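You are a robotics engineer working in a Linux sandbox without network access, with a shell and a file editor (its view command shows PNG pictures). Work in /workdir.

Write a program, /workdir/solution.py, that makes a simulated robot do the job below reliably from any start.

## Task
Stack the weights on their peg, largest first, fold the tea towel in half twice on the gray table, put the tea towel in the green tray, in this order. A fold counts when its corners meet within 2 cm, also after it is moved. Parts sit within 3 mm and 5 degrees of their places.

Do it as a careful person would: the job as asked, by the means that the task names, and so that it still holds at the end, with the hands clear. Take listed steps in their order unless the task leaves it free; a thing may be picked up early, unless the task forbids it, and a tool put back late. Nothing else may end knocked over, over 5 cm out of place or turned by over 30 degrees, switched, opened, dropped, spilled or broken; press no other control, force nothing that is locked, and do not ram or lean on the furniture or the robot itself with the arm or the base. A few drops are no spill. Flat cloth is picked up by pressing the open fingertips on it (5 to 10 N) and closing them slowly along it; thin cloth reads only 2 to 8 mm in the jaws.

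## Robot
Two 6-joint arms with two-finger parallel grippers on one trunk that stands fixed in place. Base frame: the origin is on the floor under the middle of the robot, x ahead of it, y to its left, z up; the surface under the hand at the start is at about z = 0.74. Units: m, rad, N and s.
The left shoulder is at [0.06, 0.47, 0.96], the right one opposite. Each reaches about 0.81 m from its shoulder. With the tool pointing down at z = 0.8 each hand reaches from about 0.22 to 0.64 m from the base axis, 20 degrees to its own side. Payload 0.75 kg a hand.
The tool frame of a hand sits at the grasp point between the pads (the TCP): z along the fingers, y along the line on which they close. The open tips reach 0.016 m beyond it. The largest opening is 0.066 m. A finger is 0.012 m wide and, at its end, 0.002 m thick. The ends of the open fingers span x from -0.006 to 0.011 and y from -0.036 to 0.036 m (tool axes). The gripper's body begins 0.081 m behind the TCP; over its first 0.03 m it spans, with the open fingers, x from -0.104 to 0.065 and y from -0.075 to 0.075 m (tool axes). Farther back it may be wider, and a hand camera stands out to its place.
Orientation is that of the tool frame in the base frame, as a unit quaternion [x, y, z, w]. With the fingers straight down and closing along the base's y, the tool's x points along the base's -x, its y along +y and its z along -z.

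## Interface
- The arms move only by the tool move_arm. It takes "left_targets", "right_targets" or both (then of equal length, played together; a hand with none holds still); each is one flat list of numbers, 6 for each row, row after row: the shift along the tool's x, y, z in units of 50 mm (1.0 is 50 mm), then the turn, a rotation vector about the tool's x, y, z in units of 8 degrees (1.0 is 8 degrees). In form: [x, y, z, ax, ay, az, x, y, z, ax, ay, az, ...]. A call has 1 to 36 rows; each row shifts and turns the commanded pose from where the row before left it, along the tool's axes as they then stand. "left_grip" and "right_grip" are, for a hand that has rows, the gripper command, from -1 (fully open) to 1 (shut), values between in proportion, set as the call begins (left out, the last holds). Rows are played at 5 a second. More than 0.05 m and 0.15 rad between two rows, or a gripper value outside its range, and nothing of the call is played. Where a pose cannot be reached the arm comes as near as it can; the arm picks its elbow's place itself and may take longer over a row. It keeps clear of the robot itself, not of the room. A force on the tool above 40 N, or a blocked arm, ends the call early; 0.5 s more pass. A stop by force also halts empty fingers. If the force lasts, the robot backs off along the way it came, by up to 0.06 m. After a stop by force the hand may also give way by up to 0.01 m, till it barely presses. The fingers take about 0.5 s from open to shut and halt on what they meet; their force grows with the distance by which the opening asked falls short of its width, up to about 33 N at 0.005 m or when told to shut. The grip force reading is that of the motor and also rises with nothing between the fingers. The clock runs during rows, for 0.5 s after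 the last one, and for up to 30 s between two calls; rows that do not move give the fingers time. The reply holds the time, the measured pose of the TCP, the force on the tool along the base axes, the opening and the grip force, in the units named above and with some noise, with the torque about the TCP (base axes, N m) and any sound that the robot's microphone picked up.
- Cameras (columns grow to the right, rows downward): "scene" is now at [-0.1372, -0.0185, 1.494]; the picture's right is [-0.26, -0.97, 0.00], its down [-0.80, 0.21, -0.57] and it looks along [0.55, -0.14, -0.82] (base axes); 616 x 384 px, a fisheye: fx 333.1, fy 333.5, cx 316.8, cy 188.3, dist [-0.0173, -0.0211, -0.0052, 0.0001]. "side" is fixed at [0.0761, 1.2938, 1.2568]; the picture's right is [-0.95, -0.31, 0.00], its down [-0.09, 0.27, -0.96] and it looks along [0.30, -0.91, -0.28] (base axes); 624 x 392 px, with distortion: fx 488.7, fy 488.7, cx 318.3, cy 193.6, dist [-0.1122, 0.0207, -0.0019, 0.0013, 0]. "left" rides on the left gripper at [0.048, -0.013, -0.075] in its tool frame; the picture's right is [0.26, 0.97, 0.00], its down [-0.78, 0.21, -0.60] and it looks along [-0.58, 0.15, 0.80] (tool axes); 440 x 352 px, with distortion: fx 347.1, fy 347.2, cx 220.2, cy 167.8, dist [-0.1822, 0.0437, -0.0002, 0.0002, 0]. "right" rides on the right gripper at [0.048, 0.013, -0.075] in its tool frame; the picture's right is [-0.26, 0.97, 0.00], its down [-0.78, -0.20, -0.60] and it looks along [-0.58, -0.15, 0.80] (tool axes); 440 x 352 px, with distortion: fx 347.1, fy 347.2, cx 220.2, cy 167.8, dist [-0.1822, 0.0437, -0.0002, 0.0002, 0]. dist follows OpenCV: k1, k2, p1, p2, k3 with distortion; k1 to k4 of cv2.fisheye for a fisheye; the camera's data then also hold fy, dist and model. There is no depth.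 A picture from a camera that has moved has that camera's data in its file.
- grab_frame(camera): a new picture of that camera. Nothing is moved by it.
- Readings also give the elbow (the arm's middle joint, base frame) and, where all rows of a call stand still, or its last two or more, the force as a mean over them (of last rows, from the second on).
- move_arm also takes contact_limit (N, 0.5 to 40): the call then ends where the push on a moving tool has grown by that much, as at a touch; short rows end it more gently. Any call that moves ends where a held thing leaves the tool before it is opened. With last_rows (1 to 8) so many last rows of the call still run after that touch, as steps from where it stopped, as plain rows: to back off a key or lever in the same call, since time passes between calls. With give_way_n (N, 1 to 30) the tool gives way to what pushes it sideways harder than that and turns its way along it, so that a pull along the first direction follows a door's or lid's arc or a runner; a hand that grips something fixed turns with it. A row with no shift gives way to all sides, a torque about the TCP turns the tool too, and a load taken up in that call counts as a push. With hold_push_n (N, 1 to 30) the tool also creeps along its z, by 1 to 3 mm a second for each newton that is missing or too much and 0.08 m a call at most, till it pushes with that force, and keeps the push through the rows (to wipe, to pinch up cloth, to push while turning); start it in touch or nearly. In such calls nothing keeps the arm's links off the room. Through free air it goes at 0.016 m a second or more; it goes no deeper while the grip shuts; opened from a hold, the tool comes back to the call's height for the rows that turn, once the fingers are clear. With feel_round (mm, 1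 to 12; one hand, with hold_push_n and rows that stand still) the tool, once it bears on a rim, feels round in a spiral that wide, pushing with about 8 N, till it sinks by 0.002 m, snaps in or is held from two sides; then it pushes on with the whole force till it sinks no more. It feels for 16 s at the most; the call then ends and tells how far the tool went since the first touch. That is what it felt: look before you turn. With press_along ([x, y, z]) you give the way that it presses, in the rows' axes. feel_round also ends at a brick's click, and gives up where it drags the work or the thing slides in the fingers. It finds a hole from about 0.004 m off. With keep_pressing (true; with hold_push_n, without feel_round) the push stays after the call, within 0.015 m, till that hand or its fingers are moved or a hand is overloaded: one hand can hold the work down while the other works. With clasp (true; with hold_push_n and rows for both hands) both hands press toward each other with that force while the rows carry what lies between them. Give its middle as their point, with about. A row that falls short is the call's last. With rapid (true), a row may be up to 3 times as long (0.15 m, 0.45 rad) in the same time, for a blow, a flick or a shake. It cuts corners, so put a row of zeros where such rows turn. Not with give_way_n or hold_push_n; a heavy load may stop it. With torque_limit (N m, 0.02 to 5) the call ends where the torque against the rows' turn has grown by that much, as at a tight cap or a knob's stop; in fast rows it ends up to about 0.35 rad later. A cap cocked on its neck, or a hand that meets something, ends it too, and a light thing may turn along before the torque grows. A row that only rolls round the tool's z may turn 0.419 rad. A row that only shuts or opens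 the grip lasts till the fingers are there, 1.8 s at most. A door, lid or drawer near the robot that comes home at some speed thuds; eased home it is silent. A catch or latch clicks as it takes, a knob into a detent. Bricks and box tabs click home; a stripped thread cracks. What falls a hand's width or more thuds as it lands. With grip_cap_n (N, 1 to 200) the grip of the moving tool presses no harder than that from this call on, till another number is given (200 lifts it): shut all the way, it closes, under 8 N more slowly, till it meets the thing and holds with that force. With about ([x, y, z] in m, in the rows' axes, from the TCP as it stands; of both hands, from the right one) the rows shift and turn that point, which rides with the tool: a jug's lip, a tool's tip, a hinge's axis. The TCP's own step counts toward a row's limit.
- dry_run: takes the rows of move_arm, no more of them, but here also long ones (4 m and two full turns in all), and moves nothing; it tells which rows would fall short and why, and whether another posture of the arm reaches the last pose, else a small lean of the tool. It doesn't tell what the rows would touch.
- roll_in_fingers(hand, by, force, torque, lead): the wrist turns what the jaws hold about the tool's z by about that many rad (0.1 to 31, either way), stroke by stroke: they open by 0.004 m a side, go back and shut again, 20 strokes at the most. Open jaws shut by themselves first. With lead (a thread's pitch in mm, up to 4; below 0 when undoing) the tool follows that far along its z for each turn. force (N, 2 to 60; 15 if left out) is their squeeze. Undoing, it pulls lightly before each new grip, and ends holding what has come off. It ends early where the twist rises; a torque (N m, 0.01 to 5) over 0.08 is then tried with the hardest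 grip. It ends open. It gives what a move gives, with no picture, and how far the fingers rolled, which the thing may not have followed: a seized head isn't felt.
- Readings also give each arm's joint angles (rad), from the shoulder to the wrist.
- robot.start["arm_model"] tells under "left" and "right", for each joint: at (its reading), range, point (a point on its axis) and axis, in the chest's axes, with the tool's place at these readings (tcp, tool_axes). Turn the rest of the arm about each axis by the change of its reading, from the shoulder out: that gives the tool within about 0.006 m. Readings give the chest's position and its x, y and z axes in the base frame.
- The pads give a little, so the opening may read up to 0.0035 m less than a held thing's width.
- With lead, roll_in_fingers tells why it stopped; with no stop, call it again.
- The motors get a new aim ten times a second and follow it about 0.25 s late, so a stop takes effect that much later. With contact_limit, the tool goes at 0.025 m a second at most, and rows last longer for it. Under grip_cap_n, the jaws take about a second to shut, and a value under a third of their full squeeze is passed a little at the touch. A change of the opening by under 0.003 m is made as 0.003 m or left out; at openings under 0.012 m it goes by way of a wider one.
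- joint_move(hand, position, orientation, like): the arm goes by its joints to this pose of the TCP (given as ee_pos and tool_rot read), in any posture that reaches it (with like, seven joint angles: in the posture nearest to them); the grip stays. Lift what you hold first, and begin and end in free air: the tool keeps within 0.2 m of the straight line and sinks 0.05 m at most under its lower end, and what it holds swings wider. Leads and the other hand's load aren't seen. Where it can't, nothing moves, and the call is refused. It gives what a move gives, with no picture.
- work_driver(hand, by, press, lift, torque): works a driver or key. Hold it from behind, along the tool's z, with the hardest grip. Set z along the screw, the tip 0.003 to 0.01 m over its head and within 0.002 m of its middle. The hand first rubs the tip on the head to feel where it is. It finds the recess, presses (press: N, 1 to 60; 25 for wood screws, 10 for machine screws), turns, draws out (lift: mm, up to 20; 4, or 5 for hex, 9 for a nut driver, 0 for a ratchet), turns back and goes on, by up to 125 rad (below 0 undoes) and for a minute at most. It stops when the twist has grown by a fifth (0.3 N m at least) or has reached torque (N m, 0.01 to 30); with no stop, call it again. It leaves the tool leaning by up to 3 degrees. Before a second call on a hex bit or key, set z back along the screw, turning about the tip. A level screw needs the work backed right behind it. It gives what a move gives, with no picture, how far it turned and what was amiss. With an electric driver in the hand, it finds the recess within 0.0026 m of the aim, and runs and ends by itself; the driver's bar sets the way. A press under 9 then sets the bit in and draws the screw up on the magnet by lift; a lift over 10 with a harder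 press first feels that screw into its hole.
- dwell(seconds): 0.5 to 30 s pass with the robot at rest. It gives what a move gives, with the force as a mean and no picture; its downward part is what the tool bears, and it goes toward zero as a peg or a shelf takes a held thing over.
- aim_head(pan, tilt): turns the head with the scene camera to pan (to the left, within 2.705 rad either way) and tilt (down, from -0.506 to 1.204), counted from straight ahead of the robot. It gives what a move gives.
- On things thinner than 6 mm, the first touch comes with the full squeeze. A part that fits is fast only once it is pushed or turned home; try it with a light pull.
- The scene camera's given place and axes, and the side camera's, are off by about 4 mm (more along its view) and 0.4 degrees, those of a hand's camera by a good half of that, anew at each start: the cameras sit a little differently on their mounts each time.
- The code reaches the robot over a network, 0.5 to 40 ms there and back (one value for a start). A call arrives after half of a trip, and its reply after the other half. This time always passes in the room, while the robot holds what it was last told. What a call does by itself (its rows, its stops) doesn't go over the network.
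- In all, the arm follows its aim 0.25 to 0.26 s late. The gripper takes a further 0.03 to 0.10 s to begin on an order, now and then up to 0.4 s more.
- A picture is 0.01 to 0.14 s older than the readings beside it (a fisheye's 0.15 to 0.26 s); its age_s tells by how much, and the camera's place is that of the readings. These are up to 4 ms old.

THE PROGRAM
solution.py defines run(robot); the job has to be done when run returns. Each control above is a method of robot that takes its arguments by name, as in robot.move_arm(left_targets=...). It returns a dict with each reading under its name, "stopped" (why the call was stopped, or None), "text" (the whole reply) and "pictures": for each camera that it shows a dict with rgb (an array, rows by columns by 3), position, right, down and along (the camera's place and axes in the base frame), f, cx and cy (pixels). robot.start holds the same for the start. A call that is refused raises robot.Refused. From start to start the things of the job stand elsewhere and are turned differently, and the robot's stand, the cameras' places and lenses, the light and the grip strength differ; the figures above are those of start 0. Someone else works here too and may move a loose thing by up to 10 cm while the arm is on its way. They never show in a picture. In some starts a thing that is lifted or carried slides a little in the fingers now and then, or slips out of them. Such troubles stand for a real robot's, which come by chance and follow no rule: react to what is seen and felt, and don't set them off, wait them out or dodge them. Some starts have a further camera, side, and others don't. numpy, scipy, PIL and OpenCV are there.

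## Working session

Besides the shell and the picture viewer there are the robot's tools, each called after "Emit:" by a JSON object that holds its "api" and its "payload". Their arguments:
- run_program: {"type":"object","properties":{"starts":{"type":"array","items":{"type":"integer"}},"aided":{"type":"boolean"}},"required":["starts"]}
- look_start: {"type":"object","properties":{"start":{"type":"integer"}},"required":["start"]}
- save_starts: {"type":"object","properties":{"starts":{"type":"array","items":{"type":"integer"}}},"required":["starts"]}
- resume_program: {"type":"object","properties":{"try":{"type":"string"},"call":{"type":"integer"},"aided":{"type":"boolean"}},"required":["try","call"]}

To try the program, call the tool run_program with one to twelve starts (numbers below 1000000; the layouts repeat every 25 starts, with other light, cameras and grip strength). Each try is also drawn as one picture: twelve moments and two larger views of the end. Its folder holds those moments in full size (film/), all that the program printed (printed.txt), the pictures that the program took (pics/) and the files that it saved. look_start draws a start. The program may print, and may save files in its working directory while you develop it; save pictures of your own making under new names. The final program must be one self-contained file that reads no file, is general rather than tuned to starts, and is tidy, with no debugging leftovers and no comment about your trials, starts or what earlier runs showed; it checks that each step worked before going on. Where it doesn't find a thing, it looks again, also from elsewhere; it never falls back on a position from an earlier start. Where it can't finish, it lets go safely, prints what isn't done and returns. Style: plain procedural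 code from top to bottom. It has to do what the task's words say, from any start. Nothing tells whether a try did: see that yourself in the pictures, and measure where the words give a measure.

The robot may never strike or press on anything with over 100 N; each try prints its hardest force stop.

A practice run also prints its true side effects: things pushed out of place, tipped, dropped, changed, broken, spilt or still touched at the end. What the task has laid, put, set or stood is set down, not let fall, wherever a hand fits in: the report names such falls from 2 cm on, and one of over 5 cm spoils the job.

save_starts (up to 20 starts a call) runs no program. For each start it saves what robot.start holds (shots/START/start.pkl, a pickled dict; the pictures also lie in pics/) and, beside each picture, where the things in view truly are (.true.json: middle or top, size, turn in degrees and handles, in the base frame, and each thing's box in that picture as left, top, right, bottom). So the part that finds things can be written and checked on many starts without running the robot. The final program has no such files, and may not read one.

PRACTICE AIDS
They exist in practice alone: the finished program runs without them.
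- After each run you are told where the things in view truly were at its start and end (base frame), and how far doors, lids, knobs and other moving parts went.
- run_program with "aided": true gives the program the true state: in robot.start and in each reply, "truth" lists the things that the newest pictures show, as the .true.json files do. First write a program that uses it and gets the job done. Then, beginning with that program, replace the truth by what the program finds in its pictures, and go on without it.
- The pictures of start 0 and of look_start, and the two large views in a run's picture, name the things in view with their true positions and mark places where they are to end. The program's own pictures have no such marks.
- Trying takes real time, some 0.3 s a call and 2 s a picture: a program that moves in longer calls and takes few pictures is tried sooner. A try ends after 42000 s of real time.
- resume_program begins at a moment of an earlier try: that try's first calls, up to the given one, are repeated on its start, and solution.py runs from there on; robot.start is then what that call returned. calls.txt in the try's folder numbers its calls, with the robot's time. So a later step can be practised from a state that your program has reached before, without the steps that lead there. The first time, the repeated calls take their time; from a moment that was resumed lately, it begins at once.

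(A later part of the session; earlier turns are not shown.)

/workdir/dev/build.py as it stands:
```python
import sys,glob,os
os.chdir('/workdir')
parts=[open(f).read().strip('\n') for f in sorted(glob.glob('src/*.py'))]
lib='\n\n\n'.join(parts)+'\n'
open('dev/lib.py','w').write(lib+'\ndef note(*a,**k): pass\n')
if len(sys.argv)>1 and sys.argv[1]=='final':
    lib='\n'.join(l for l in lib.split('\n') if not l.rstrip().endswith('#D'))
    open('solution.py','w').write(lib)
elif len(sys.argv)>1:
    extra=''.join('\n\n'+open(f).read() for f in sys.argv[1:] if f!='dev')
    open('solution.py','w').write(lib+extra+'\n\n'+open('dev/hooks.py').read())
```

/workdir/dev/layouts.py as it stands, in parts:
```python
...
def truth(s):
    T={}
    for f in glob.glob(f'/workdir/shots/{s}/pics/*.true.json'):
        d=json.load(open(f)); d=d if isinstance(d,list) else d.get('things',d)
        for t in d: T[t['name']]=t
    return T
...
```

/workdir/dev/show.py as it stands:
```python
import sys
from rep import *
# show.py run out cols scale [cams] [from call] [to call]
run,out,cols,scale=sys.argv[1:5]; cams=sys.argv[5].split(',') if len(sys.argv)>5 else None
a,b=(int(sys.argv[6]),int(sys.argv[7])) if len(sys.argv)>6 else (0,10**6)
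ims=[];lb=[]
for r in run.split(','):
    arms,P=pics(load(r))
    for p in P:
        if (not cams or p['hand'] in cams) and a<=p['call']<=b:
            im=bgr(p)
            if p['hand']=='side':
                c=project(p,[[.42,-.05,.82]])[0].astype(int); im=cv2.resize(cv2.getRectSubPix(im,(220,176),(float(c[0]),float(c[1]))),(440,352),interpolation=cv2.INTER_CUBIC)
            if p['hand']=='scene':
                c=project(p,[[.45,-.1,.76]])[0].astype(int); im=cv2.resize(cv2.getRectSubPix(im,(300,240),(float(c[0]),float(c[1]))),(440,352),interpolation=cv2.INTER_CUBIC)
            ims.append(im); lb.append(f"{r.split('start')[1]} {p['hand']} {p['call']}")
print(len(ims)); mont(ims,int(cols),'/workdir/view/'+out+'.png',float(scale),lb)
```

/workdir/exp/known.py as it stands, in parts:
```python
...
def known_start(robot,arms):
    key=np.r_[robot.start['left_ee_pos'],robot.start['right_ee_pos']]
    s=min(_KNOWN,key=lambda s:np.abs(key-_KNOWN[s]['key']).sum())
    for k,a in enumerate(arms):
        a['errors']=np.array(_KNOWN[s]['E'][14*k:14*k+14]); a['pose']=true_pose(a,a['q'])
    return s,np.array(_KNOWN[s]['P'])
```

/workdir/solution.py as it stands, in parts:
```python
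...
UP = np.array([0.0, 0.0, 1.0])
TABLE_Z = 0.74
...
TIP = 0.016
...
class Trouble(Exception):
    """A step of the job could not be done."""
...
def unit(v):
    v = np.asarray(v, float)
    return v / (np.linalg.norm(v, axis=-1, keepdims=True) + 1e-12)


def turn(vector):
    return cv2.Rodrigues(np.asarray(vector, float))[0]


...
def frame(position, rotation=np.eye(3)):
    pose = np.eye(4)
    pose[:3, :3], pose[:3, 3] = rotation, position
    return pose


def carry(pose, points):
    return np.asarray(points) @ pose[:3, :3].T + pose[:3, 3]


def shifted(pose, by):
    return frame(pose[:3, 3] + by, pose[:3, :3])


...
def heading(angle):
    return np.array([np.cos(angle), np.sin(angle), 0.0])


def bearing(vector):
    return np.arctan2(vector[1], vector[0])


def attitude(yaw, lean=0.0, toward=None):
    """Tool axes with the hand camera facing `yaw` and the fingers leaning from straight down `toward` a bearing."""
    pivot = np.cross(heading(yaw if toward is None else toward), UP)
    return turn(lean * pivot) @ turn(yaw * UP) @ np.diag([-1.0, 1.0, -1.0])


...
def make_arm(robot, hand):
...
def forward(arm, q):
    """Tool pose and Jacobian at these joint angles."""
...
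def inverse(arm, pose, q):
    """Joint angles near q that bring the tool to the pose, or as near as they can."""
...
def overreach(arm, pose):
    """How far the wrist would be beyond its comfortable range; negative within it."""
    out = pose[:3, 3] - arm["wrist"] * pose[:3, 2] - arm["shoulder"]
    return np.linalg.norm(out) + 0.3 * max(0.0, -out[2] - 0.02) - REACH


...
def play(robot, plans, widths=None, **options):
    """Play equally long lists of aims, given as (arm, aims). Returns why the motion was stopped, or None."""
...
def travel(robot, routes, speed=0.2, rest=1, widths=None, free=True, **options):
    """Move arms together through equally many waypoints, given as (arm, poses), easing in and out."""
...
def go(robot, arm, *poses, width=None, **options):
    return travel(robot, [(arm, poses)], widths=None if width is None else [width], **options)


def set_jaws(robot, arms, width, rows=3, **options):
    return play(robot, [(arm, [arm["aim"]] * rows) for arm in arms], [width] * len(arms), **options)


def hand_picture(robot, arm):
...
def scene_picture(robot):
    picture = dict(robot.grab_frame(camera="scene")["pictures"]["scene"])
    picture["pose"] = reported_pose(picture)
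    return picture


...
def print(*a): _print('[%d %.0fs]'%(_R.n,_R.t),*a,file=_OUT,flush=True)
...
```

```bash
cd /workdir && cat > exp/com2.py <<'E'
STIFFNESS=np.array([43,265,227,78,37,10.]); Z=np.array([1,1,0.]); X=np.array([1.,0,0]); Y=np.array([0,1.,0])
GAUGE={0:(2,-2.7),2:(-1.6,-.7),5:(9.6,-3.9),7:(1.4,0),8:(1.9,-.3),9:(-.2,-3.9),10:(-6.4,-.5),13:(0,-1.5),15:(.3,-2.9),24:(-.8,-2.1)}; G=np.zeros(3)
def begin(robot):
    arms=[make_arm(robot,h) for h in('left','right')]
    s,SP=known_start(robot,arms); G[:2]=np.array(GAUGE[s])/1000
    robot.aim_head(pan=0.0,tilt=0.88); return s,arms
def corners(robot): return np.array(robot.truth['tea towel']['own_corners'])+G
def mm(v): return np.round(np.asarray(v)*1000).astype(int).tolist()
def st(a):
    R=a['pose'][:3,:3]
    return f"{a['hand'][0]} {((carry(a['pose'],[.003,0,TIP])-[0,0,TABLE_Z])*1000).round(1)} t{np.degrees(R[2,1]):.1f},{np.degrees(R[2,0]):.1f} w{a['width']*1000:.1f} F{a['force']} |"
def state(tag,arms): print(tag,*[st(a) for a in arms])
def tips(p,R): return frame(np.asarray(p)+TABLE_Z*UP-R@[.003,0,TIP],R)
def hold(a,p,R,w): return dict(a=a,p=np.array(p,float)*Z,R=R,w=w)
def reachable(a,p,R,margin=.004,piv=None):
    if piv is None: piv=np.cross(heading(bearing(np.asarray(p)-a['shoulder'])),UP)
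    else: piv=piv*np.sign(piv@np.cross(np.asarray(p)-a['shoulder'],UP))
    for lean in np.arange(0,1.0,.02):
        pose=tips(p,turn(piv*lean)@R)
        if overreach(a,pose)<-margin: break
    return pose
def mvp(robot,H,ways,piv=None,**k): return travel(robot,[(h['a'],[reachable(h['a'],*w[i],piv=piv) for w in ways]) for i,h in enumerate(H)],**k)
def mvh(robot,H,offs,**k): return mvp(robot,H,[[(h['p']+o,h['R']) for h in H] for o in offs],**k)
def touch(robot,H,push,h0=.006):
    mvh(robot,H,[UP*h0],speed=.08)
    for k in range(5):
        plans=[]
        for h in H:
            a=h['a']; lack=push-(a['force'][2] if k else 2)
            if abs(lack)>2.5:
                q=inverse(a,a['aim'],a['q']); d=forward(a,a['q'])[1][:3].T@(-min(lack,12)*UP)/STIFFNESS
                plans.append((a,[forward(a,q+d*f)[0] for f in(.35,.7,1)]))
        if not plans: break
        play(robot,plans)
    state('press%d'%k,[h['a'] for h in H])
def squeeze(robot,H,to=0,step=.008,cap=30):
    A=[h['a'] for h in H]; a0=[a['aim'] for a in A]; w=H[0]['w']; last=max(to,.014); n=max(1,int(round((w-last)/step)))
    for x in [w-(w-last)*(k+1)/n for k in range(n)]+[0]*(to==0):
        for _ in range(2):
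            if not play(robot,[(a,[p]) for a,p in zip(A,a0)],[x]*len(A),grip_cap_n=cap): break
    state('shut ',A)
def pinch(robot,H,push=12,to=0,above=.045,**k):
    mvh(robot,H,[UP*above],widths=[h['w'] for h in H]); touch(robot,H,push); squeeze(robot,H,to,**k)
def look(robot,arms,tag,C0=None,scene=True):
    for a in arms: hand_picture(robot,a)
    robot.grab_frame(camera='side')
    if scene: scene_picture(robot)
    C=corners(robot); T=robot.truth['tea towel']
    print('**',tag,*(['moved',mm(C-C0)] if C0 is not None else ['pairs',mm([C[0]-C[3],C[1]-C[2]]),'e',mm((C[0]+C[3]-C[1]-C[2])/2),'spread',mm(np.linalg.norm(C[:,None]-C,axis=2).max()),'at',mm(C.mean(0)[:2])]),T['top_z'],T['lies_open'],[round(a['width']*1000,1) for a in arms])
def fold1(robot,arms,cy,xn=.305,w=.046):
    C=corners(robot)
    H=[hold(arms[0],(C[0]+C[3])/2-[0,.036,0],attitude(-np.pi/2),w),hold(arms[1],(C[1]+C[2])/2+[0,.032,0],attitude(np.pi/2),w)]
    pinch(robot,H,13,above=.1)
    if min(a['width'] for a in arms)<.001: raise Trouble('missed')
    look(robot,arms,'pinch1',C,False)
    mvh(robot,H,[[0,0,.20]],speed=.1)
    dy=cy-C[:,1].mean()
    for h in H: h['p'][0]=xn-.04; h['p'][1]+=dy
    mvh(robot,H,[[.01,0,.20]],speed=.12,rest=2)
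    mvh(robot,H,[[.015,0,.16],[.045,0,.135],[.16,0,.025],[.18,0,.008]],speed=.1)
    set_jaws(robot,arms,.066,rows=1); mvh(robot,H,[[.18,0,.07]],speed=.15); look(robot,arms,'fold1')
E
cat > exp/cloth10.py <<'E'
def run(robot):
    s,arms=begin(robot); L,Rr=arms
    fold1(robot,arms,{7:.03}.get(s,-.03))
    C=corners(robot); a=unit(Z*(C[0]+C[3]-C[1]-C[2])); b=np.cross(a,UP); M=C.mean(0)*Z; wide=.153; yaw=bearing(b)
    def push(d0,d1):
        H=[hold(L,M+b*.075+a*d0,attitude(yaw-np.pi/2,.65),.066),hold(Rr,M+b*.075-a*d0,attitude(yaw+np.pi/2,.65),.066)]
        mvh(robot,H,[UP*.05],widths=[.066]*2); touch(robot,H,9,.009)
        for _ in range(2):
            play(robot,[(h['a'],[shifted(h['a']['aim'],a*(sd*d1-(carry(h['a']['pose'],[.003,0,TIP])-M)@a)*k/4) for k in(1,2,3,4)]) for h,sd in zip(H,(1,-1))])
        state('pushed',arms); look(robot,arms,'pushed',C,False)
        travel(robot,[(x,[shifted(x['pose'],UP*.02),shifted(x['pose'],UP*.07+a*sd*.08)]) for x,sd in zip(arms,(1,-1))],speed=.12)
    near=lambda w:hold(L,M+b*.027,attitude(yaw,.6),w); far=lambda w,v=wide-.018:hold(Rr,M+b*v,attitude(yaw,0),w)
    def away(): go(robot,L,frame([.3,.3,.9],attitude(-1.0,.9)))
    if s in(0,2):
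        H=[near(.056),far(.05)]; mvh(robot,H,[UP*.07],widths=[.056,.05]); pinch(robot,H[1:]); mvh(robot,H[1:],[UP*{0:.012,2:.03}[s]],speed=.05); look(robot,arms,'first',C,False); pinch(robot,H[:1])
    elif s in(5,10):
        push(*{5:(.05,.033),10:(.042,.032)}[s]); w={5:.05,10:.056}[s]; H=[near(w),far(w)]
        mvp(robot,H,[[(h['p']+UP*.07+a*sd*.1,h['R']) for h,sd in zip(H,(1,-1))]]); pinch(robot,H,above=.06)
    elif s in(8,9):
        push(*{8:(.05,.03),9:(.05,.022)}[s]); away(); H=[far({8:.05,9:.04}[s],wide/2)]; pinch(robot,H,above=.06)
    elif s==7:
        away(); H=[far(.05)]; H[0]['R']=attitude(yaw,.6); pinch(robot,H,to=.014); look(robot,arms,'first',C,False); mvh(robot,H,[UP*.05],speed=.08); H=[far(.05,wide/2)]; H[0]['R']=attitude(yaw,.3); pinch(robot,H)
    elif s==13:
        away()
        for _ in range(2): H=[far(.066,wide/2)]; pinch(robot,H,to=.045); look(robot,arms,'stroke',C,False); mvh(robot,H,[UP*.045],speed=.08)
        H=[far(.056,wide/2)]; pinch(robot,H)
    else:
        away(); H=[far(.064,wide/2)]; pinch(robot,H,{15:27,24:6}[s],step=.005,cap=200)
    A=[h['a'] for h in H]; look(robot,arms,'shut',C,False)
    mvh(robot,H,[UP*.09],speed=.08); look(robot,arms,'half',None,False)
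    if len(H)==2:
        d=(H[1]['p']-H[0]['p'])@b/2+.001
        def pair(c,ang,part): return [(np.array(c)+heading(-ang)*sd*d,attitude(-ang,.6-.15*part if sd<0 else -.15*part)) for sd in(-1,1)]
        Q=np.pi/2; x0=.29
        mvp(robot,H,[pair([.36,-.035,.17],0,0),pair([.32,-.04,.245],0,0)],speed=.1); look(robot,arms,'up')
        mvp(robot,H,[pair([.32,-.04,.245],Q*k/4,k/4) for k in(1,2,3,4)]+[pair([x0+u,-.03,z],Q,1) for u,z in((0,.24),(0,.22),(.04,.19),(.2,.035),(.225,.012))],speed=.1); state('down',arms)
        set_jaws(robot,arms,.066,rows=1); travel(robot,[(x,[shifted(x['pose'],[0,sd*.02,.05]),shifted(x['pose'],[-.1,sd*.15,.12])]) for x,sd in zip(arms,(1,-1))],speed=.1); look(robot,arms,'fold2')
    else:
        R=attitude(np.pi/2); x0=.29; yy=-.05
        mvh(robot,H,[UP*.245],speed=.1); look(robot,arms,'up')
        mvp(robot,H,[[(np.array([x0,yy,.245]),R)]],speed=.1,rest=3); look(robot,arms,'turned')
        mvp(robot,H,[[(np.array([x0+u,yy,z]),R)] for u,z in((0,.22),(.04,.19),(.2,.035),(.225,.012))],speed=.1); state('down',A)
        set_jaws(robot,A,.066,rows=1); go(robot,Rr,shifted(Rr['pose'],[0,0,.05]),shifted(Rr['pose'],[-.1,-.12,.12])); look(robot,arms,'fold2')
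E
python3 dev/build.py exp/known.py exp/com2.py exp/cloth10.py; python3 -c "import ast;ast.parse(open('solution.py').read())"; ls shots/*/pics/*side.png | wc -l; for s in 0 2 5 7 8 9 10 13 15 24; do ls shots/$s/pics | grep -c side; done | tr '\n' ' '
```

```text
40
3 3 3 3 3 3 3 3 3 3 
```

Emit:
{"api": "run_program", "payload": {"starts": [0,2,5,7,8,9,10,13,15,24], "aided": true}}

```text
start 0: the program ran to its end; ended at 80 s after 64 calls; force stops 0; side effects: none; picture: runs/017_start0/film.png
truly, at the start (base frame, m): peg stand middle [0.592, 0.283, 0.795], turned -162.0 degrees; blue pattern weight middle [0.38, 0.424, 0.756], turned 70.0 degrees; orange pattern weight middle [0.428, 0.293, 0.756], turned 91.0 degrees; purple pattern weight middle [0.285, 0.287, 0.754], turned -162.0 degrees; yellow pattern weight middle [0.531, 0.411, 0.756], turned -64.0 degrees; red pattern weight middle [0.619, 0.416, 0.747], turned -62.0 degrees; tea towel middle [0.482, -0.017, 0.741], its own corners [[0.321, 0.213, 0.741], [0.322, -0.23, 0.741], [0.637, -0.24, 0.742], [0.637, 0.203, 0.741]], 100% lying open; gray table top [0.632, -0.18, 0.74], turned 90.0 degrees; linen tray top [0.487, -0.432, 0.744], turned -101.0 degrees; weights board middle [0.442, 0.338, 0.744], turned 91.0 degrees
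truly, at the end (base frame, m): peg stand middle [0.592, 0.283, 0.795], turned -162.0 degrees; blue pattern weight middle [0.38, 0.424, 0.756], turned 70.0 degrees; orange pattern weight middle [0.428, 0.293, 0.756], turned 91.0 degrees; purple pattern weight middle [0.285, 0.287, 0.754], turned -162.0 degrees; yellow pattern weight middle [0.531, 0.411, 0.756], turned -64.0 degrees; red pattern weight middle [0.619, 0.416, 0.747], turned -62.0 degrees; tea towel middle [0.408, -0.06, 0.75], its own corners [[0.321, 0.06, 0.741], [0.343, 0.081, 0.741], [0.335, -0.11, 0.741], [0.35, -0.113, 0.741]], 33% lying open; gray table top [0.632, -0.18, 0.74], turned 90.0 degrees; linen tray top [0.487, -0.432, 0.744], turned -101.0 degrees; weights board middle [0.442, 0.338, 0.744], turned 91.0 degrees; green tray middle [0.487, -0.432, 0.755], turned -101.0 degrees

start 2: the program ran to its end; ended at 76 s after 66 calls; force stops 0; side effects: none; picture: runs/017_start2/film.png
truly, at the start (base frame, m): peg stand middle [0.672, 0.369, 0.793], turned 82.0 degrees; blue pattern weight middle [0.34, 0.391, 0.753], turned 134.0 degrees; orange pattern weight middle [0.497, 0.255, 0.756], turned -150.0 degrees; purple pattern weight middle [0.423, 0.314, 0.756], turned -87.0 degrees; yellow pattern weight middle [0.49, 0.383, 0.756], turned 88.0 degrees; red pattern weight middle [0.546, 0.4, 0.756], turned 56.0 degrees; tea towel middle [0.557, -0.019, 0.741], its own corners [[0.396, 0.211, 0.741], [0.397, -0.232, 0.741], [0.712, -0.242, 0.742], [0.712, 0.201, 0.741]], 100% lying open; gray table top [0.682, -0.18, 0.74], turned 90.0 degrees; linen tray top [0.644, -0.425, 0.744], turned -99.0 degrees; weights board middle [0.503, 0.338, 0.744],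 turned 88.0 degrees
truly, at the end (base frame, m): peg stand middle [0.672, 0.369, 0.793], turned 82.0 degrees; blue pattern weight middle [0.34, 0.391, 0.753], turned 134.0 degrees; orange pattern weight middle [0.497, 0.255, 0.756], turned -150.0 degrees; purple pattern weight middle [0.423, 0.314, 0.756], turned -87.0 degrees; yellow pattern weight middle [0.49, 0.383, 0.756], turned 88.0 degrees; red pattern weight middle [0.546, 0.4, 0.756], turned 56.0 degrees; tea towel middle [0.394, 0.023, 0.75], its own corners [[0.379, 0.108, 0.747], [0.37, 0.112, 0.744], [0.265, -0.008, 0.673], [0.324, 0.149, 0.741]], 33% lying open; gray table top [0.682, -0.18, 0.74], turned 90.0 degrees; linen tray top [0.644, -0.425, 0.744], turned -99.0 degrees; weights board middle [0.503, 0.338, 0.744], turned 88.0 degrees; green tray middle [0.644, -0.425, 0.755], turned -99.0 degrees

start 5: the program ran to its end; ended at 80 s after 63 calls; force stops 0; side effects: none; picture: runs/017_start5/film.png
truly, at the start (base frame, m): peg stand middle [0.636, 0.272, 0.795], turned -80.0 degrees; blue pattern weight middle [0.335, 0.278, 0.753], turned -98.0 degrees; orange pattern weight middle [0.522, 0.19, 0.754], turned 65.0 degrees; purple pattern weight middle [0.47, 0.297, 0.756], turned 167.0 degrees; yellow pattern weight middle [0.568, 0.359, 0.756], turned -22.0 degrees; red pattern weight middle [0.376, 0.19, 0.752], turned -35.0 degrees; tea towel middle [0.521, -0.053, 0.741], its own corners [[0.359, 0.177, 0.741], [0.361, -0.267, 0.741], [0.677, -0.276, 0.742], [0.675, 0.167, 0.741]], 100% lying open; gray table top [0.682, -0.23, 0.74], turned 90.0 degrees; linen tray top [0.599, -0.489, 0.744], turned -84.0 degrees
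truly, at the end (base frame, m): peg stand middle [0.636, 0.272, 0.795], turned -80.0 degrees; blue pattern weight middle [0.335, 0.278, 0.753], turned -98.0 degrees; orange pattern weight middle [0.522, 0.19, 0.754], turned 65.0 degrees; purple pattern weight middle [0.47, 0.297, 0.756], turned 167.0 degrees; yellow pattern weight middle [0.568, 0.359, 0.756], turned -22.0 degrees; red pattern weight middle [0.376, 0.19, 0.752], turned -35.0 degrees; tea towel middle [0.437, -0.011, 0.747], its own corners [[0.369, 0.105, 0.742], [0.336, 0.066, 0.741], [0.321, 0.044, 0.741], [0.356, 0.08, 0.742]], 28% lying open; gray table top [0.682, -0.23, 0.74], turned 90.0 degrees; linen tray top [0.599, -0.489, 0.744], turned -84.0 degrees; weights board middle [0.502, 0.295, 0.744], turned 90.0 degrees; green tray middle [0.599, -0.489, 0.755], turned -84.0 degrees

start 7: the program ran to its end; ended at 79 s after 68 calls; force stops 0; side effects: none; picture: runs/017_start7/film.png
truly, at the start (base frame, m): peg stand middle [0.614, 0.397, 0.793], turned 98.0 degrees; blue pattern weight middle [0.425, 0.473, 0.756], turned -80.0 degrees; orange pattern weight middle [0.384, 0.398, 0.756], turned 10.0 degrees; purple pattern weight middle [0.352, 0.486, 0.756], turned -63.0 degrees; yellow pattern weight middle [0.485, 0.329, 0.752], turned 12.0 degrees; red pattern weight middle [0.546, 0.526, 0.756], turned 92.0 degrees; tea towel middle [0.471, 0.097, 0.741], its own corners [[0.309, 0.327, 0.741], [0.311, -0.116, 0.741], [0.627, -0.126, 0.742], [0.625, 0.318, 0.741]], 100% lying open; gray table top [0.632, -0.08, 0.74], turned 90.0 degrees; linen tray top [0.494, -0.308, 0.744], turned -109.0 degrees; weights board middle [0.446, 0.438, 0.744],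 turned 92.0 degrees
truly, at the end (base frame, m): peg stand middle [0.614, 0.397, 0.793], turned 99.0 degrees; blue pattern weight middle [0.425, 0.473, 0.756], turned -80.0 degrees; orange pattern weight middle [0.384, 0.398, 0.756], turned 10.0 degrees; purple pattern weight middle [0.352, 0.486, 0.756], turned -63.0 degrees; yellow pattern weight middle [0.484, 0.328, 0.752], turned 8.0 degrees; red pattern weight middle [0.546, 0.526, 0.756], turned 92.0 degrees; tea towel middle [0.441, -0.054, 0.753], its own corners [[0.329, -0.154, 0.741], [0.431, -0.073, 0.741], [0.398, -0.109, 0.741], [0.389, -0.125, 0.742]], 23% lying open; gray table top [0.632, -0.08, 0.74], turned 90.0 degrees; linen tray top [0.529, -0.324, 0.744], turned -119.0 degrees; green tray middle [0.529, -0.324, 0.755], turned -119.0 degrees; weights board middle [0.446, 0.438, 0.744], turned 92.0 degrees

start 8: the program ran to its end; ended at 82 s after 66 calls; force stops 0; side effects: none; picture: runs/017_start8/film.png
truly, at the start (base frame, m): peg stand middle [0.597, 0.278, 0.792], turned -97.0 degrees; blue pattern weight middle [0.297, 0.421, 0.755], turned 11.0 degrees; orange pattern weight middle [0.418, 0.283, 0.753], turned -77.0 degrees; purple pattern weight middle [0.289, 0.319, 0.753], turned -33.0 degrees; yellow pattern weight middle [0.443, 0.368, 0.756], turned 48.0 degrees; red pattern weight middle [0.541, 0.384, 0.756], turned -114.0 degrees; tea towel middle [0.471, 0.047, 0.741], its own corners [[0.309, 0.277, 0.741], [0.311, -0.167, 0.741], [0.627, -0.176, 0.742], [0.625, 0.267, 0.741]], 100% lying open; gray table top [0.632, -0.13, 0.74], turned 90.0 degrees; linen tray top [0.594, -0.374, 0.744], turned -68.0 degrees; weights board middle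 [0.452, 0.395, 0.744], turned 90.0 degrees
truly, at the end (base frame, m): peg stand middle [0.587, 0.279, 0.792], turned -129.0 degrees; blue pattern weight middle [0.297, 0.421, 0.755], turned 11.0 degrees; orange pattern weight middle [0.418, 0.282, 0.752], turned -76.0 degrees; purple pattern weight middle [0.289, 0.319, 0.753], turned -33.0 degrees; yellow pattern weight middle [0.443, 0.368, 0.756], turned 48.0 degrees; red pattern weight middle [0.541, 0.384, 0.756], turned -114.0 degrees; tea towel middle [0.412, -0.047, 0.758], its own corners [[0.32, -0.122, 0.741], [0.335, -0.075, 0.756], [0.37, -0.073, 0.741], [0.298, 0.038, 0.745]], 22% lying open; gray table top [0.632, -0.13, 0.74], turned 90.0 degrees; linen tray top [0.594, -0.374, 0.744], turned -68.0 degrees; weights board middle [0.452, 0.395, 0.744], turned 90.0 degrees; green tray middle [0.594, -0.374, 0.755], turned -68.0 degrees

start 9: the program ran to its end; ended at 79 s after 64 calls; force stops 0; side effects: none; picture: runs/017_start9/film.png
truly, at the start (base frame, m): peg stand middle [0.317, 0.406, 0.795], turned -172.0 degrees; blue pattern weight middle [0.456, 0.31, 0.756], turned -177.0 degrees; orange pattern weight middle [0.614, 0.393, 0.753], turned 12.0 degrees; purple pattern weight middle [0.338, 0.278, 0.756], turned -174.0 degrees; yellow pattern weight middle [0.613, 0.316, 0.753], turned -90.0 degrees; red pattern weight middle [0.427, 0.252, 0.756], turned -97.0 degrees; tea towel middle [0.479, -0.013, 0.741], its own corners [[0.314, 0.214, 0.741], [0.323, -0.229, 0.741], [0.638, -0.233, 0.742], [0.63, 0.209, 0.741]], 100% lying open; gray table top [0.632, -0.18, 0.74], turned 90.0 degrees; linen tray top [0.591, -0.407, 0.744], turned -66.0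 degrees; weights board middle [0.452, 0.345, 0.744], turned 90.0 degrees
truly, at the end (base frame, m): peg stand middle [0.317, 0.406, 0.795], turned -172.0 degrees; blue pattern weight middle [0.456, 0.31, 0.756], turned -177.0 degrees; orange pattern weight middle [0.614, 0.393, 0.753], turned 12.0 degrees; purple pattern weight middle [0.338, 0.278, 0.756], turned -174.0 degrees; yellow pattern weight middle [0.613, 0.316, 0.753], turned -90.0 degrees; red pattern weight middle [0.427, 0.252, 0.756], turned -97.0 degrees; tea towel middle [0.446, -0.033, 0.748], its own corners [[0.317, -0.122, 0.741], [0.338, -0.051, 0.742], [0.341, -0.057, 0.742], [0.339, -0.087, 0.741]], 29% lying open; gray table top [0.632, -0.18, 0.74], turned 90.0 degrees; linen tray top [0.591, -0.407, 0.744], turned -66.0 degrees; weights board middle [0.452, 0.345, 0.744], turned 90.0 degrees; green tray middle [0.591, -0.407, 0.755], turned -66.0 degrees

start 10: the program ran to its end; ended at 85 s after 64 calls; force stops 0; side effects: none; picture: runs/017_start10/film.png
truly, at the start (base frame, m): peg stand middle [0.617, 0.24, 0.792], turned -57.0 degrees; blue pattern weight middle [0.453, 0.34, 0.756], turned 21.0 degrees; orange pattern weight middle [0.442, 0.24, 0.754], turned 91.0 degrees; purple pattern weight middle [0.294, 0.302, 0.754], turned 67.0 degrees; yellow pattern weight middle [0.615, 0.379, 0.752], turned -8.0 degrees; red pattern weight middle [0.538, 0.448, 0.753], turned -175.0 degrees; tea towel middle [0.471, -0.003, 0.741], its own corners [[0.309, 0.227, 0.741], [0.311, -0.217, 0.741], [0.627, -0.226, 0.742], [0.625, 0.217, 0.741]], 100% lying open; gray table top [0.632, -0.18, 0.74], turned 90.0 degrees; linen tray top [0.613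, -0.431, 0.744], turned -102.0 degrees
truly, at the end (base frame, m): peg stand middle [0.615, 0.238, 0.792], turned -58.0 degrees; blue pattern weight middle [0.453, 0.34, 0.756], turned 21.0 degrees; orange pattern weight middle [0.442, 0.24, 0.754], turned 91.0 degrees; purple pattern weight middle [0.294, 0.302, 0.754], turned 67.0 degrees; yellow pattern weight middle [0.615, 0.379, 0.752], turned -8.0 degrees; red pattern weight middle [0.538, 0.448, 0.753], turned -175.0 degrees; tea towel middle [0.448, -0.024, 0.746], its own corners [[0.37, 0.08, 0.742], [0.333, 0.04, 0.741], [0.319, 0.024, 0.741], [0.347, 0.035, 0.741]], 29% lying open; gray table top [0.632, -0.18, 0.74], turned 90.0 degrees; linen tray top [0.613, -0.431, 0.744], turned -102.0 degrees; weights board middle [0.451, 0.343, 0.744], turned 92.0 degrees; green tray middle [0.613, -0.431, 0.755], turned -102.0 degrees

start 13: the program ran to its end; ended at 88 s after 80 calls; force stops 0; side effects: none; picture: runs/017_start13/film.png
truly, at the start (base frame, m): peg stand middle [0.38, 0.297, 0.795], turned -177.0 degrees; blue pattern weight middle [0.484, 0.282, 0.756], turned -167.0 degrees; orange pattern weight middle [0.391, 0.135, 0.755], turned 71.0 degrees; purple pattern weight middle [0.299, 0.328, 0.756], turned 85.0 degrees; yellow pattern weight middle [0.292, 0.262, 0.756], turned -17.0 degrees; red pattern weight middle [0.565, 0.159, 0.754], turned -138.0 degrees; tea towel middle [0.421, -0.103, 0.741], its own corners [[0.259, 0.127, 0.741], [0.262, -0.316, 0.741], [0.577, -0.326, 0.742], [0.575, 0.118, 0.741]], 100% lying open; gray table top [0.582, -0.28, 0.74], turned 90.0 degrees; linen tray top [0.484, -0.544, 0.744], turned -67.0 degrees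; weights board middle [0.413, 0.234, 0.744], turned 87.0 degrees
truly, at the end (base frame, m): peg stand middle [0.38, 0.297, 0.795], turned -177.0 degrees; blue pattern weight middle [0.484, 0.282, 0.756], turned -167.0 degrees; orange pattern weight middle [0.378, 0.129, 0.753], turned 78.0 degrees; purple pattern weight middle [0.299, 0.328, 0.756], turned 85.0 degrees; yellow pattern weight middle [0.292, 0.262, 0.756], turned -17.0 degrees; red pattern weight middle [0.565, 0.159, 0.754], turned -138.0 degrees; tea towel middle [0.411, -0.036, 0.755], its own corners [[0.32, -0.09, 0.741], [0.366, -0.083, 0.741], [0.332, -0.022, 0.741], [0.312, -0.06, 0.745]], 28% lying open; gray table top [0.582, -0.28, 0.74], turned 90.0 degrees; linen tray top [0.484, -0.544, 0.744], turned -67.0 degrees; weights board middle [0.413, 0.234, 0.744], turned 87.0 degrees; green tray middle [0.484, -0.544, 0.755], turned -67.0 degrees

start 15: the program ran to its end; ended at 78 s after 64 calls; force stops 0; side effects: none; picture: runs/017_start15/film.png
truly, at the start (base frame, m): peg stand middle [0.54, 0.232, 0.793], turned 91.0 degrees; blue pattern weight middle [0.32, 0.391, 0.756], turned 89.0 degrees; orange pattern weight middle [0.369, 0.316, 0.756], turned 165.0 degrees; purple pattern weight middle [0.29, 0.321, 0.756], turned 108.0 degrees; yellow pattern weight middle [0.407, 0.428, 0.756], turned -141.0 degrees; red pattern weight middle [0.301, 0.257, 0.756], turned 171.0 degrees; tea towel middle [0.421, -0.003, 0.741], its own corners [[0.259, 0.227, 0.741], [0.261, -0.217, 0.741], [0.577, -0.226, 0.742], [0.575, 0.217, 0.741]], 100% lying open; gray table top [0.582, -0.18, 0.74], turned 90.0 degrees; linen tray top [0.437, -0.404,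 0.744], turned -102.0 degrees; weights board middle [0.419, 0.344, 0.744], turned 89.0 degrees
truly, at the end (base frame, m): peg stand middle [0.54, 0.23, 0.793], turned 91.0 degrees; blue pattern weight middle [0.32, 0.391, 0.756], turned 89.0 degrees; orange pattern weight middle [0.369, 0.316, 0.756], turned 165.0 degrees; purple pattern weight middle [0.29, 0.321, 0.756], turned 108.0 degrees; yellow pattern weight middle [0.407, 0.428, 0.756], turned -141.0 degrees; red pattern weight middle [0.301, 0.257, 0.756], turned 171.0 degrees; tea towel middle [0.402, -0.032, 0.756], its own corners [[0.306, -0.04, 0.741], [0.354, -0.05, 0.75], [0.386, -0.047, 0.741], [0.297, -0.03, 0.741]], 24% lying open; gray table top [0.582, -0.18, 0.74], turned 90.0 degrees; linen tray top [0.437, -0.404, 0.744], turned -102.0 degrees; weights board middle [0.419, 0.344, 0.744], turned 89.0 degrees; green tray middle [0.437, -0.404, 0.755], turned -102.0 degrees

start 24: the program ran to its end; ended at 72 s after 61 calls; force stops 0; side effects: none; picture: runs/017_start24/film.png
truly, at the start (base frame, m): peg stand middle [0.591, 0.307, 0.795], turned 87.0 degrees; blue pattern weight middle [0.301, 0.292, 0.756], turned 16.0 degrees; orange pattern weight middle [0.465, 0.177, 0.756], turned 170.0 degrees; purple pattern weight middle [0.366, 0.218, 0.756], turned 107.0 degrees; yellow pattern weight middle [0.292, 0.181, 0.755], turned -12.0 degrees; red pattern weight middle [0.578, 0.192, 0.756], turned 101.0 degrees; tea towel middle [0.466, -0.12, 0.741], its own corners [[0.305, 0.11, 0.741], [0.306, -0.333, 0.741], [0.622, -0.343, 0.742], [0.62, 0.1, 0.741]], 100% lying open; gray table top [0.632, -0.28, 0.74], turned 90.0 degrees; linen tray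 top [0.553, -0.553, 0.744], turned -90.0 degrees; weights board middle [0.447, 0.244, 0.744], turned 89.0 degrees
truly, at the end (base frame, m): peg stand middle [0.591, 0.308, 0.795], turned 87.0 degrees; blue pattern weight middle [0.301, 0.292, 0.756], turned 16.0 degrees; orange pattern weight middle [0.481, 0.186, 0.756], turned -169.0 degrees; purple pattern weight middle [0.366, 0.218, 0.756], turned 107.0 degrees; yellow pattern weight middle [0.292, 0.181, 0.755], turned -12.0 degrees; red pattern weight middle [0.578, 0.192, 0.756], turned 101.0 degrees; tea towel middle [0.401, -0.044, 0.755], its own corners [[0.3, -0.082, 0.741], [0.345, -0.092, 0.742], [0.388, -0.046, 0.741], [0.301, -0.007, 0.741]], 24% lying open; gray table top [0.632, -0.28, 0.74], turned 90.0 degrees; linen tray top [0.553, -0.553, 0.744], turned -90.0 degrees; weights board middle [0.447, 0.244, 0.744], turned 89.0 degrees; green tray middle [0.553, -0.553, 0.755], turned -90.0 degrees
```

```bash
cd /workdir; for d in runs/017_*; do echo $d; grep -E "\*\*|Trace|Error|stopped|reach" $d/out.txt | grep -v -E "half|turned" | cut -d' ' -f4- | tr -d ' ' | cut -c1-150; done
```

```text
runs/017_start0
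pinch1moved[[18,0,0],[19,0,0],[-20,1,0],[-22,1,0]]0.7560.91[2.2,3.7]
fold1pairs[[-3,14,0],[-4,14,1]]e[3,443,-1]spread457at[306,-27]0.7560.53[65.9,65.5]
[call29stopped:stoppedinrow1(righthand):theheldthingleftthetool;thecommandedposeisnowthemeasuredone]
firstmoved[[14,-8,0],[16,7,0],[17,7,0],[13,-5,0]]0.7640.5[55.9,1.9]
[call43stopped:stoppedinrow1(lefthand):theheldthingleftthetool;thecommandedposeisnowthemeasuredone]
shutmoved[[-10,-31,1],[2,25,0],[2,22,0],[-6,-23,0]]0.7690.47[10.4,1.9]
uppairs[[-160,-13,28],[-147,39,50]]e[15,41,-11]spread178at[315,-55]0.9950.12[10.0,1.9]
fold2pairs[[-29,173,0],[8,191,0]]e[-4,-12,0]spread194at[339,-23]0.7780.33[65.9,65.9]
runs/017_start10
pinch1moved[[16,0,0],[17,0,0],[-23,1,0],[-23,1,0]]0.7560.91[5.2,4.3]
fold1pairs[[-8,15,0],[-5,12,1]]e[13,440,-1]spread454at[312,-25]0.7590.52[65.5,65.5]
pushedmoved[[-3,-11,0],[-2,10,0],[-2,10,0],[-3,-11,0]]0.7590.49[65.5,65.5]
[call42stopped:stoppedinrow1(lefthand):theheldthingleftthetool;thecommandedposeisnowthemeasuredone]
shutmoved[[-20,-43,0],[4,30,-1],[9,26,0],[-15,-44,0]]0.7730.44[4.3,3.4]
uppairs[[-16,-9,-18],[-17,-4,17]]e[-25,42,15]spread61at[240,-35]1.0140.08[4.1,3.4]
fold2pairs[[23,45,1],[14,16,0]]e[32,26,1]spread76at[336,44]0.7770.29[66.1,66.1]
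runs/017_start13
pinch1moved[[18,1,0],[16,1,0],[-23,0,0],[-21,-1,0]]0.7560.92[5.2,4.9]
fold1pairs[[4,16,0],[-5,14,1]]e[10,437,9]spread452at[312,-30]0.7830.5[65.8,66.0]
strokemoved[[-6,-8,0],[0,9,0],[1,9,0],[-6,-9,0]]0.7810.48[65.8,45.2]
strokemoved[[-11,-19,0],[1,19,0],[2,20,0],[-10,-20,1]]0.7780.46[65.8,45.2]
[call52stopped:stoppedinrow1(righthand):theheldthingleftthetool;thecommandedposeisnowthemeasuredone]
[call54stopped:stoppedinrow1(righthand):theheldthingleftthetool;thecommandedposeisnowthemeasuredone]
shutmoved[[-10,-37,0],[3,31,0],[3,30,0],[-9,-37,0]]0.7730.43[65.8,8.1]
uppairs[[-18,-47,32],[-67,13,63]]e[10,52,-16]spread107at[390,-33]1.0180.13[65.8,7.8]
fold2pairs[[8,-30,-4],[34,-61,0]]e[-33,-22,2]spread70at[332,-65]0.8020.28[65.8,65.5]
runs/017_start15
pinch1moved[[18,0,0],[19,1,0],[-21,0,0],[-19,-2,0]]0.7560.92[4.4,2.1]
fold1pairs[[-4,13,0],[-2,13,1]]e[7,442,-1]spread455at[309,-25]0.7560.53[65.8,65.8]
[call38stopped:stoppedinrow1(righthand):theheldthingleftthetool;thecommandedposeisnowthemeasuredone]
shutmoved[[-2,-27,1],[6,22,0],[6,13,0],[-1,-23,0]]0.7720.47[65.8,10.1]
uppairs[[42,-68,22],[-49,51,44]]e[-37,82,-11]spread164at[386,-38]0.9970.13[65.8,8.8]
fold2pairs[[9,-10,0],[-32,-3,9]]e[-68,13,-5]spread91at[336,-45]0.7980.24[65.8,66.0]
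runs/017_start2
pinch1moved[[20,5,0],[4,5,0],[-36,-4,0],[-21,-4,0]]0.7570.92[6.1,4.5]
fold1pairs[[0,26,0],[-41,30,0]]e[-5,441,0]spread470at[311,-35]0.7680.54[65.9,65.9]
[call24righthandoutofreach,approachedasfarasthearmcan:row3(row3:thearmwouldmeettheotherarm;shortby0.01mand0.0rad)]
[call25righthandoutofreach,approachedasfarasthearmcan:row1(row1:thearmwouldmeettheotherarm;shortby0.006mand0.017rad)]
[call26righthandoutofreach,approachedasfarasthearmcan:row1(row1:thearmwouldmeettheotherarm;shortby0.008mand0.017rad)]
[call27righthandoutofreach,approachedasfarasthearmcan:row1(row1:thearmwouldmeettheotherarm;shortby0.008mand0.017rad)]
[call28righthandoutofreach,approachedasfarasthearmcan:row1(row1:thearmwouldmeettheotherarm;shortby0.007mand0.017rad)]
[call29righthandoutofreach,approachedasfarasthearmcan:row1(row1:thearmwouldmeettheotherarm;shortby0.007mand0.017rad)]
firstmoved[[0,0,0],[0,0,0],[0,0,0],[0,0,0]]0.7680.54[56.0,0.0]
shutmoved[[-18,-26,0],[-18,26,0],[-20,22,0],[-16,-26,0]]0.7650.5[9.9,0.0]
uppairs[[-90,-192,36],[-85,224,70]]e[17,155,-16]spread364at[241,-28]1.0040.21[7.7,0.0]
fold2pairs[[55,-41,6],[105,120,71]]e[34,76,35]spread181at[333,90]0.7830.33[65.9,65.6]
runs/017_start24
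pinch1moved[[18,1,0],[16,1,0],[-24,-1,0],[-19,0,0]]0.7560.91[6.3,5.5]
fold1pairs[[-3,19,5],[-7,13,1]]e[-2,435,26]spread452at[307,-33]0.770.52[66.0,65.5]
shutmoved[[1,-24,-8],[3,15,1],[3,13,0],[-2,-17,-10]]0.7650.47[66.0,9.0]
uppairs[[9,-45,20],[-57,4,46]]e[-22,48,-13]spread91at[359,-31]0.9990.13[66.0,8.3]
fold2pairs[[-1,-75,0],[-43,-46,1]]e[-66,24,-1]spread96at[333,-59]0.7930.24[66.0,65.8]
runs/017_start5
pinch1moved[[21,1,0],[16,2,0],[-24,-1,0],[-17,-1,0]]0.7560.92[2.0,2.0]
fold1pairs[[1,13,2],[-2,13,1]]e[13,442,3]spread455at[312,-26]0.7630.53[66.0,66.0]
pushedmoved[[-2,-18,-4],[1,17,0],[1,17,0],[-3,-17,-2]]0.7690.49[66.0,66.0]
[call41stopped:stoppedinrow1(lefthand):theheldthingleftthetool;thecommandedposeisnowthemeasuredone]
shutmoved[[-39,-50,-6],[2,35,-1],[12,26,0],[-36,-51,-2]]0.7740.44[6.0,3.2]
uppairs[[-20,4,4],[-28,-1,32]]e[-32,20,8]spread66at[228,-47]1.0170.08[2.7,3.0]
fold2pairs[[13,25,0],[15,22,0]]e[34,38,1]spread78at[355,70]0.7770.28[65.8,66.0]
runs/017_start7
pinch1moved[[11,-2,0],[18,-2,0],[-21,2,0],[-27,0,0]]0.7560.92[2.5,4.7]
fold1pairs[[-5,13,0],[-7,14,1]]e[10,442,-1]spread456at[308,36]0.7580.53[66.0,66.0]
firstmoved[[12,-12,0],[16,16,0],[18,18,0],[11,-11,0]]0.7770.46[66.0,14.3]
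[call34stopped:stoppedinrow4(righthand):theheldthingleftthetool;thecommandedposeisnowthemeasuredone]
shutmoved[[6,-33,1],[11,37,0],[12,35,0],[8,-28,0]]0.780.43[66.0,3.1]
uppairs[[3,4,-6],[-15,-16,21]]e[3,13,-15]spread38at[339,22]1.0150.07[66.0,3.1]
fold2pairs[[-60,-29,-1],[33,36,0]]e[-55,-49,1]spread130at[388,-115]0.7880.23[66.0,66.0]
runs/017_start8
pinch1moved[[19,0,0],[17,1,0],[-23,0,0],[-19,-1,0]]0.7560.91[4.8,6.0]
fold1pairs[[-2,14,0],[-6,15,2]]e[4,442,-1]spread456at[308,-24]0.760.52[66.0,65.7]
pushedmoved[[0,-18,0],[-2,19,0],[-3,19,0],[0,-19,0]]0.7720.48[66.0,65.7]
shutmoved[[0,-35,0],[-2,21,-2],[-1,13,0],[0,-34,0]]0.7770.46[66.0,6.6]
uppairs[[-117,-27,46],[-14,28,47]]e[10,54,-1]spread129at[370,-28]1.0150.1[66.0,2.1]
fold2pairs[[22,-160,-4],[-35,-2,15]]e[-44,32,-6]spread162at[333,-58]0.8020.22[66.0,66.0]
runs/017_start9
pinch1moved[[20,1,0],[16,1,0],[-22,4,0],[-32,4,0]]0.7560.9[2.4,2.8]
fold1pairs[[-40,6,0],[-4,3,1]]e[29,440,-1]spread444at[315,-23]0.7650.52[66.0,66.0]
pushedmoved[[-1,-30,0],[7,27,0],[7,27,0],[-2,-28,0]]0.7730.45[66.0,65.8]
[call38stopped:stoppedinrow1(righthand):theheldthingleftthetool;thecommandedposeisnowthemeasuredone]
shutmoved[[-2,-44,0],[9,43,0],[10,44,0],[-2,-42,0]]0.7920.41[66.0,8.0]
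uppairs[[-18,33,1],[4,-4,-5]]e[-39,40,10]spread78at[354,-13]1.020.08[66.0,7.2]
fold2pairs[[-22,-35,0],[-3,6,0]]e[-12,-50,-1]spread74at[334,-83]0.7680.29[66.0,65.6]
```

```bash
cd /workdir/dev && python3 show.py 017_start5,017_start10,017_start9,017_start7 a 8 0.56 side 20 99
```

```text
26
```

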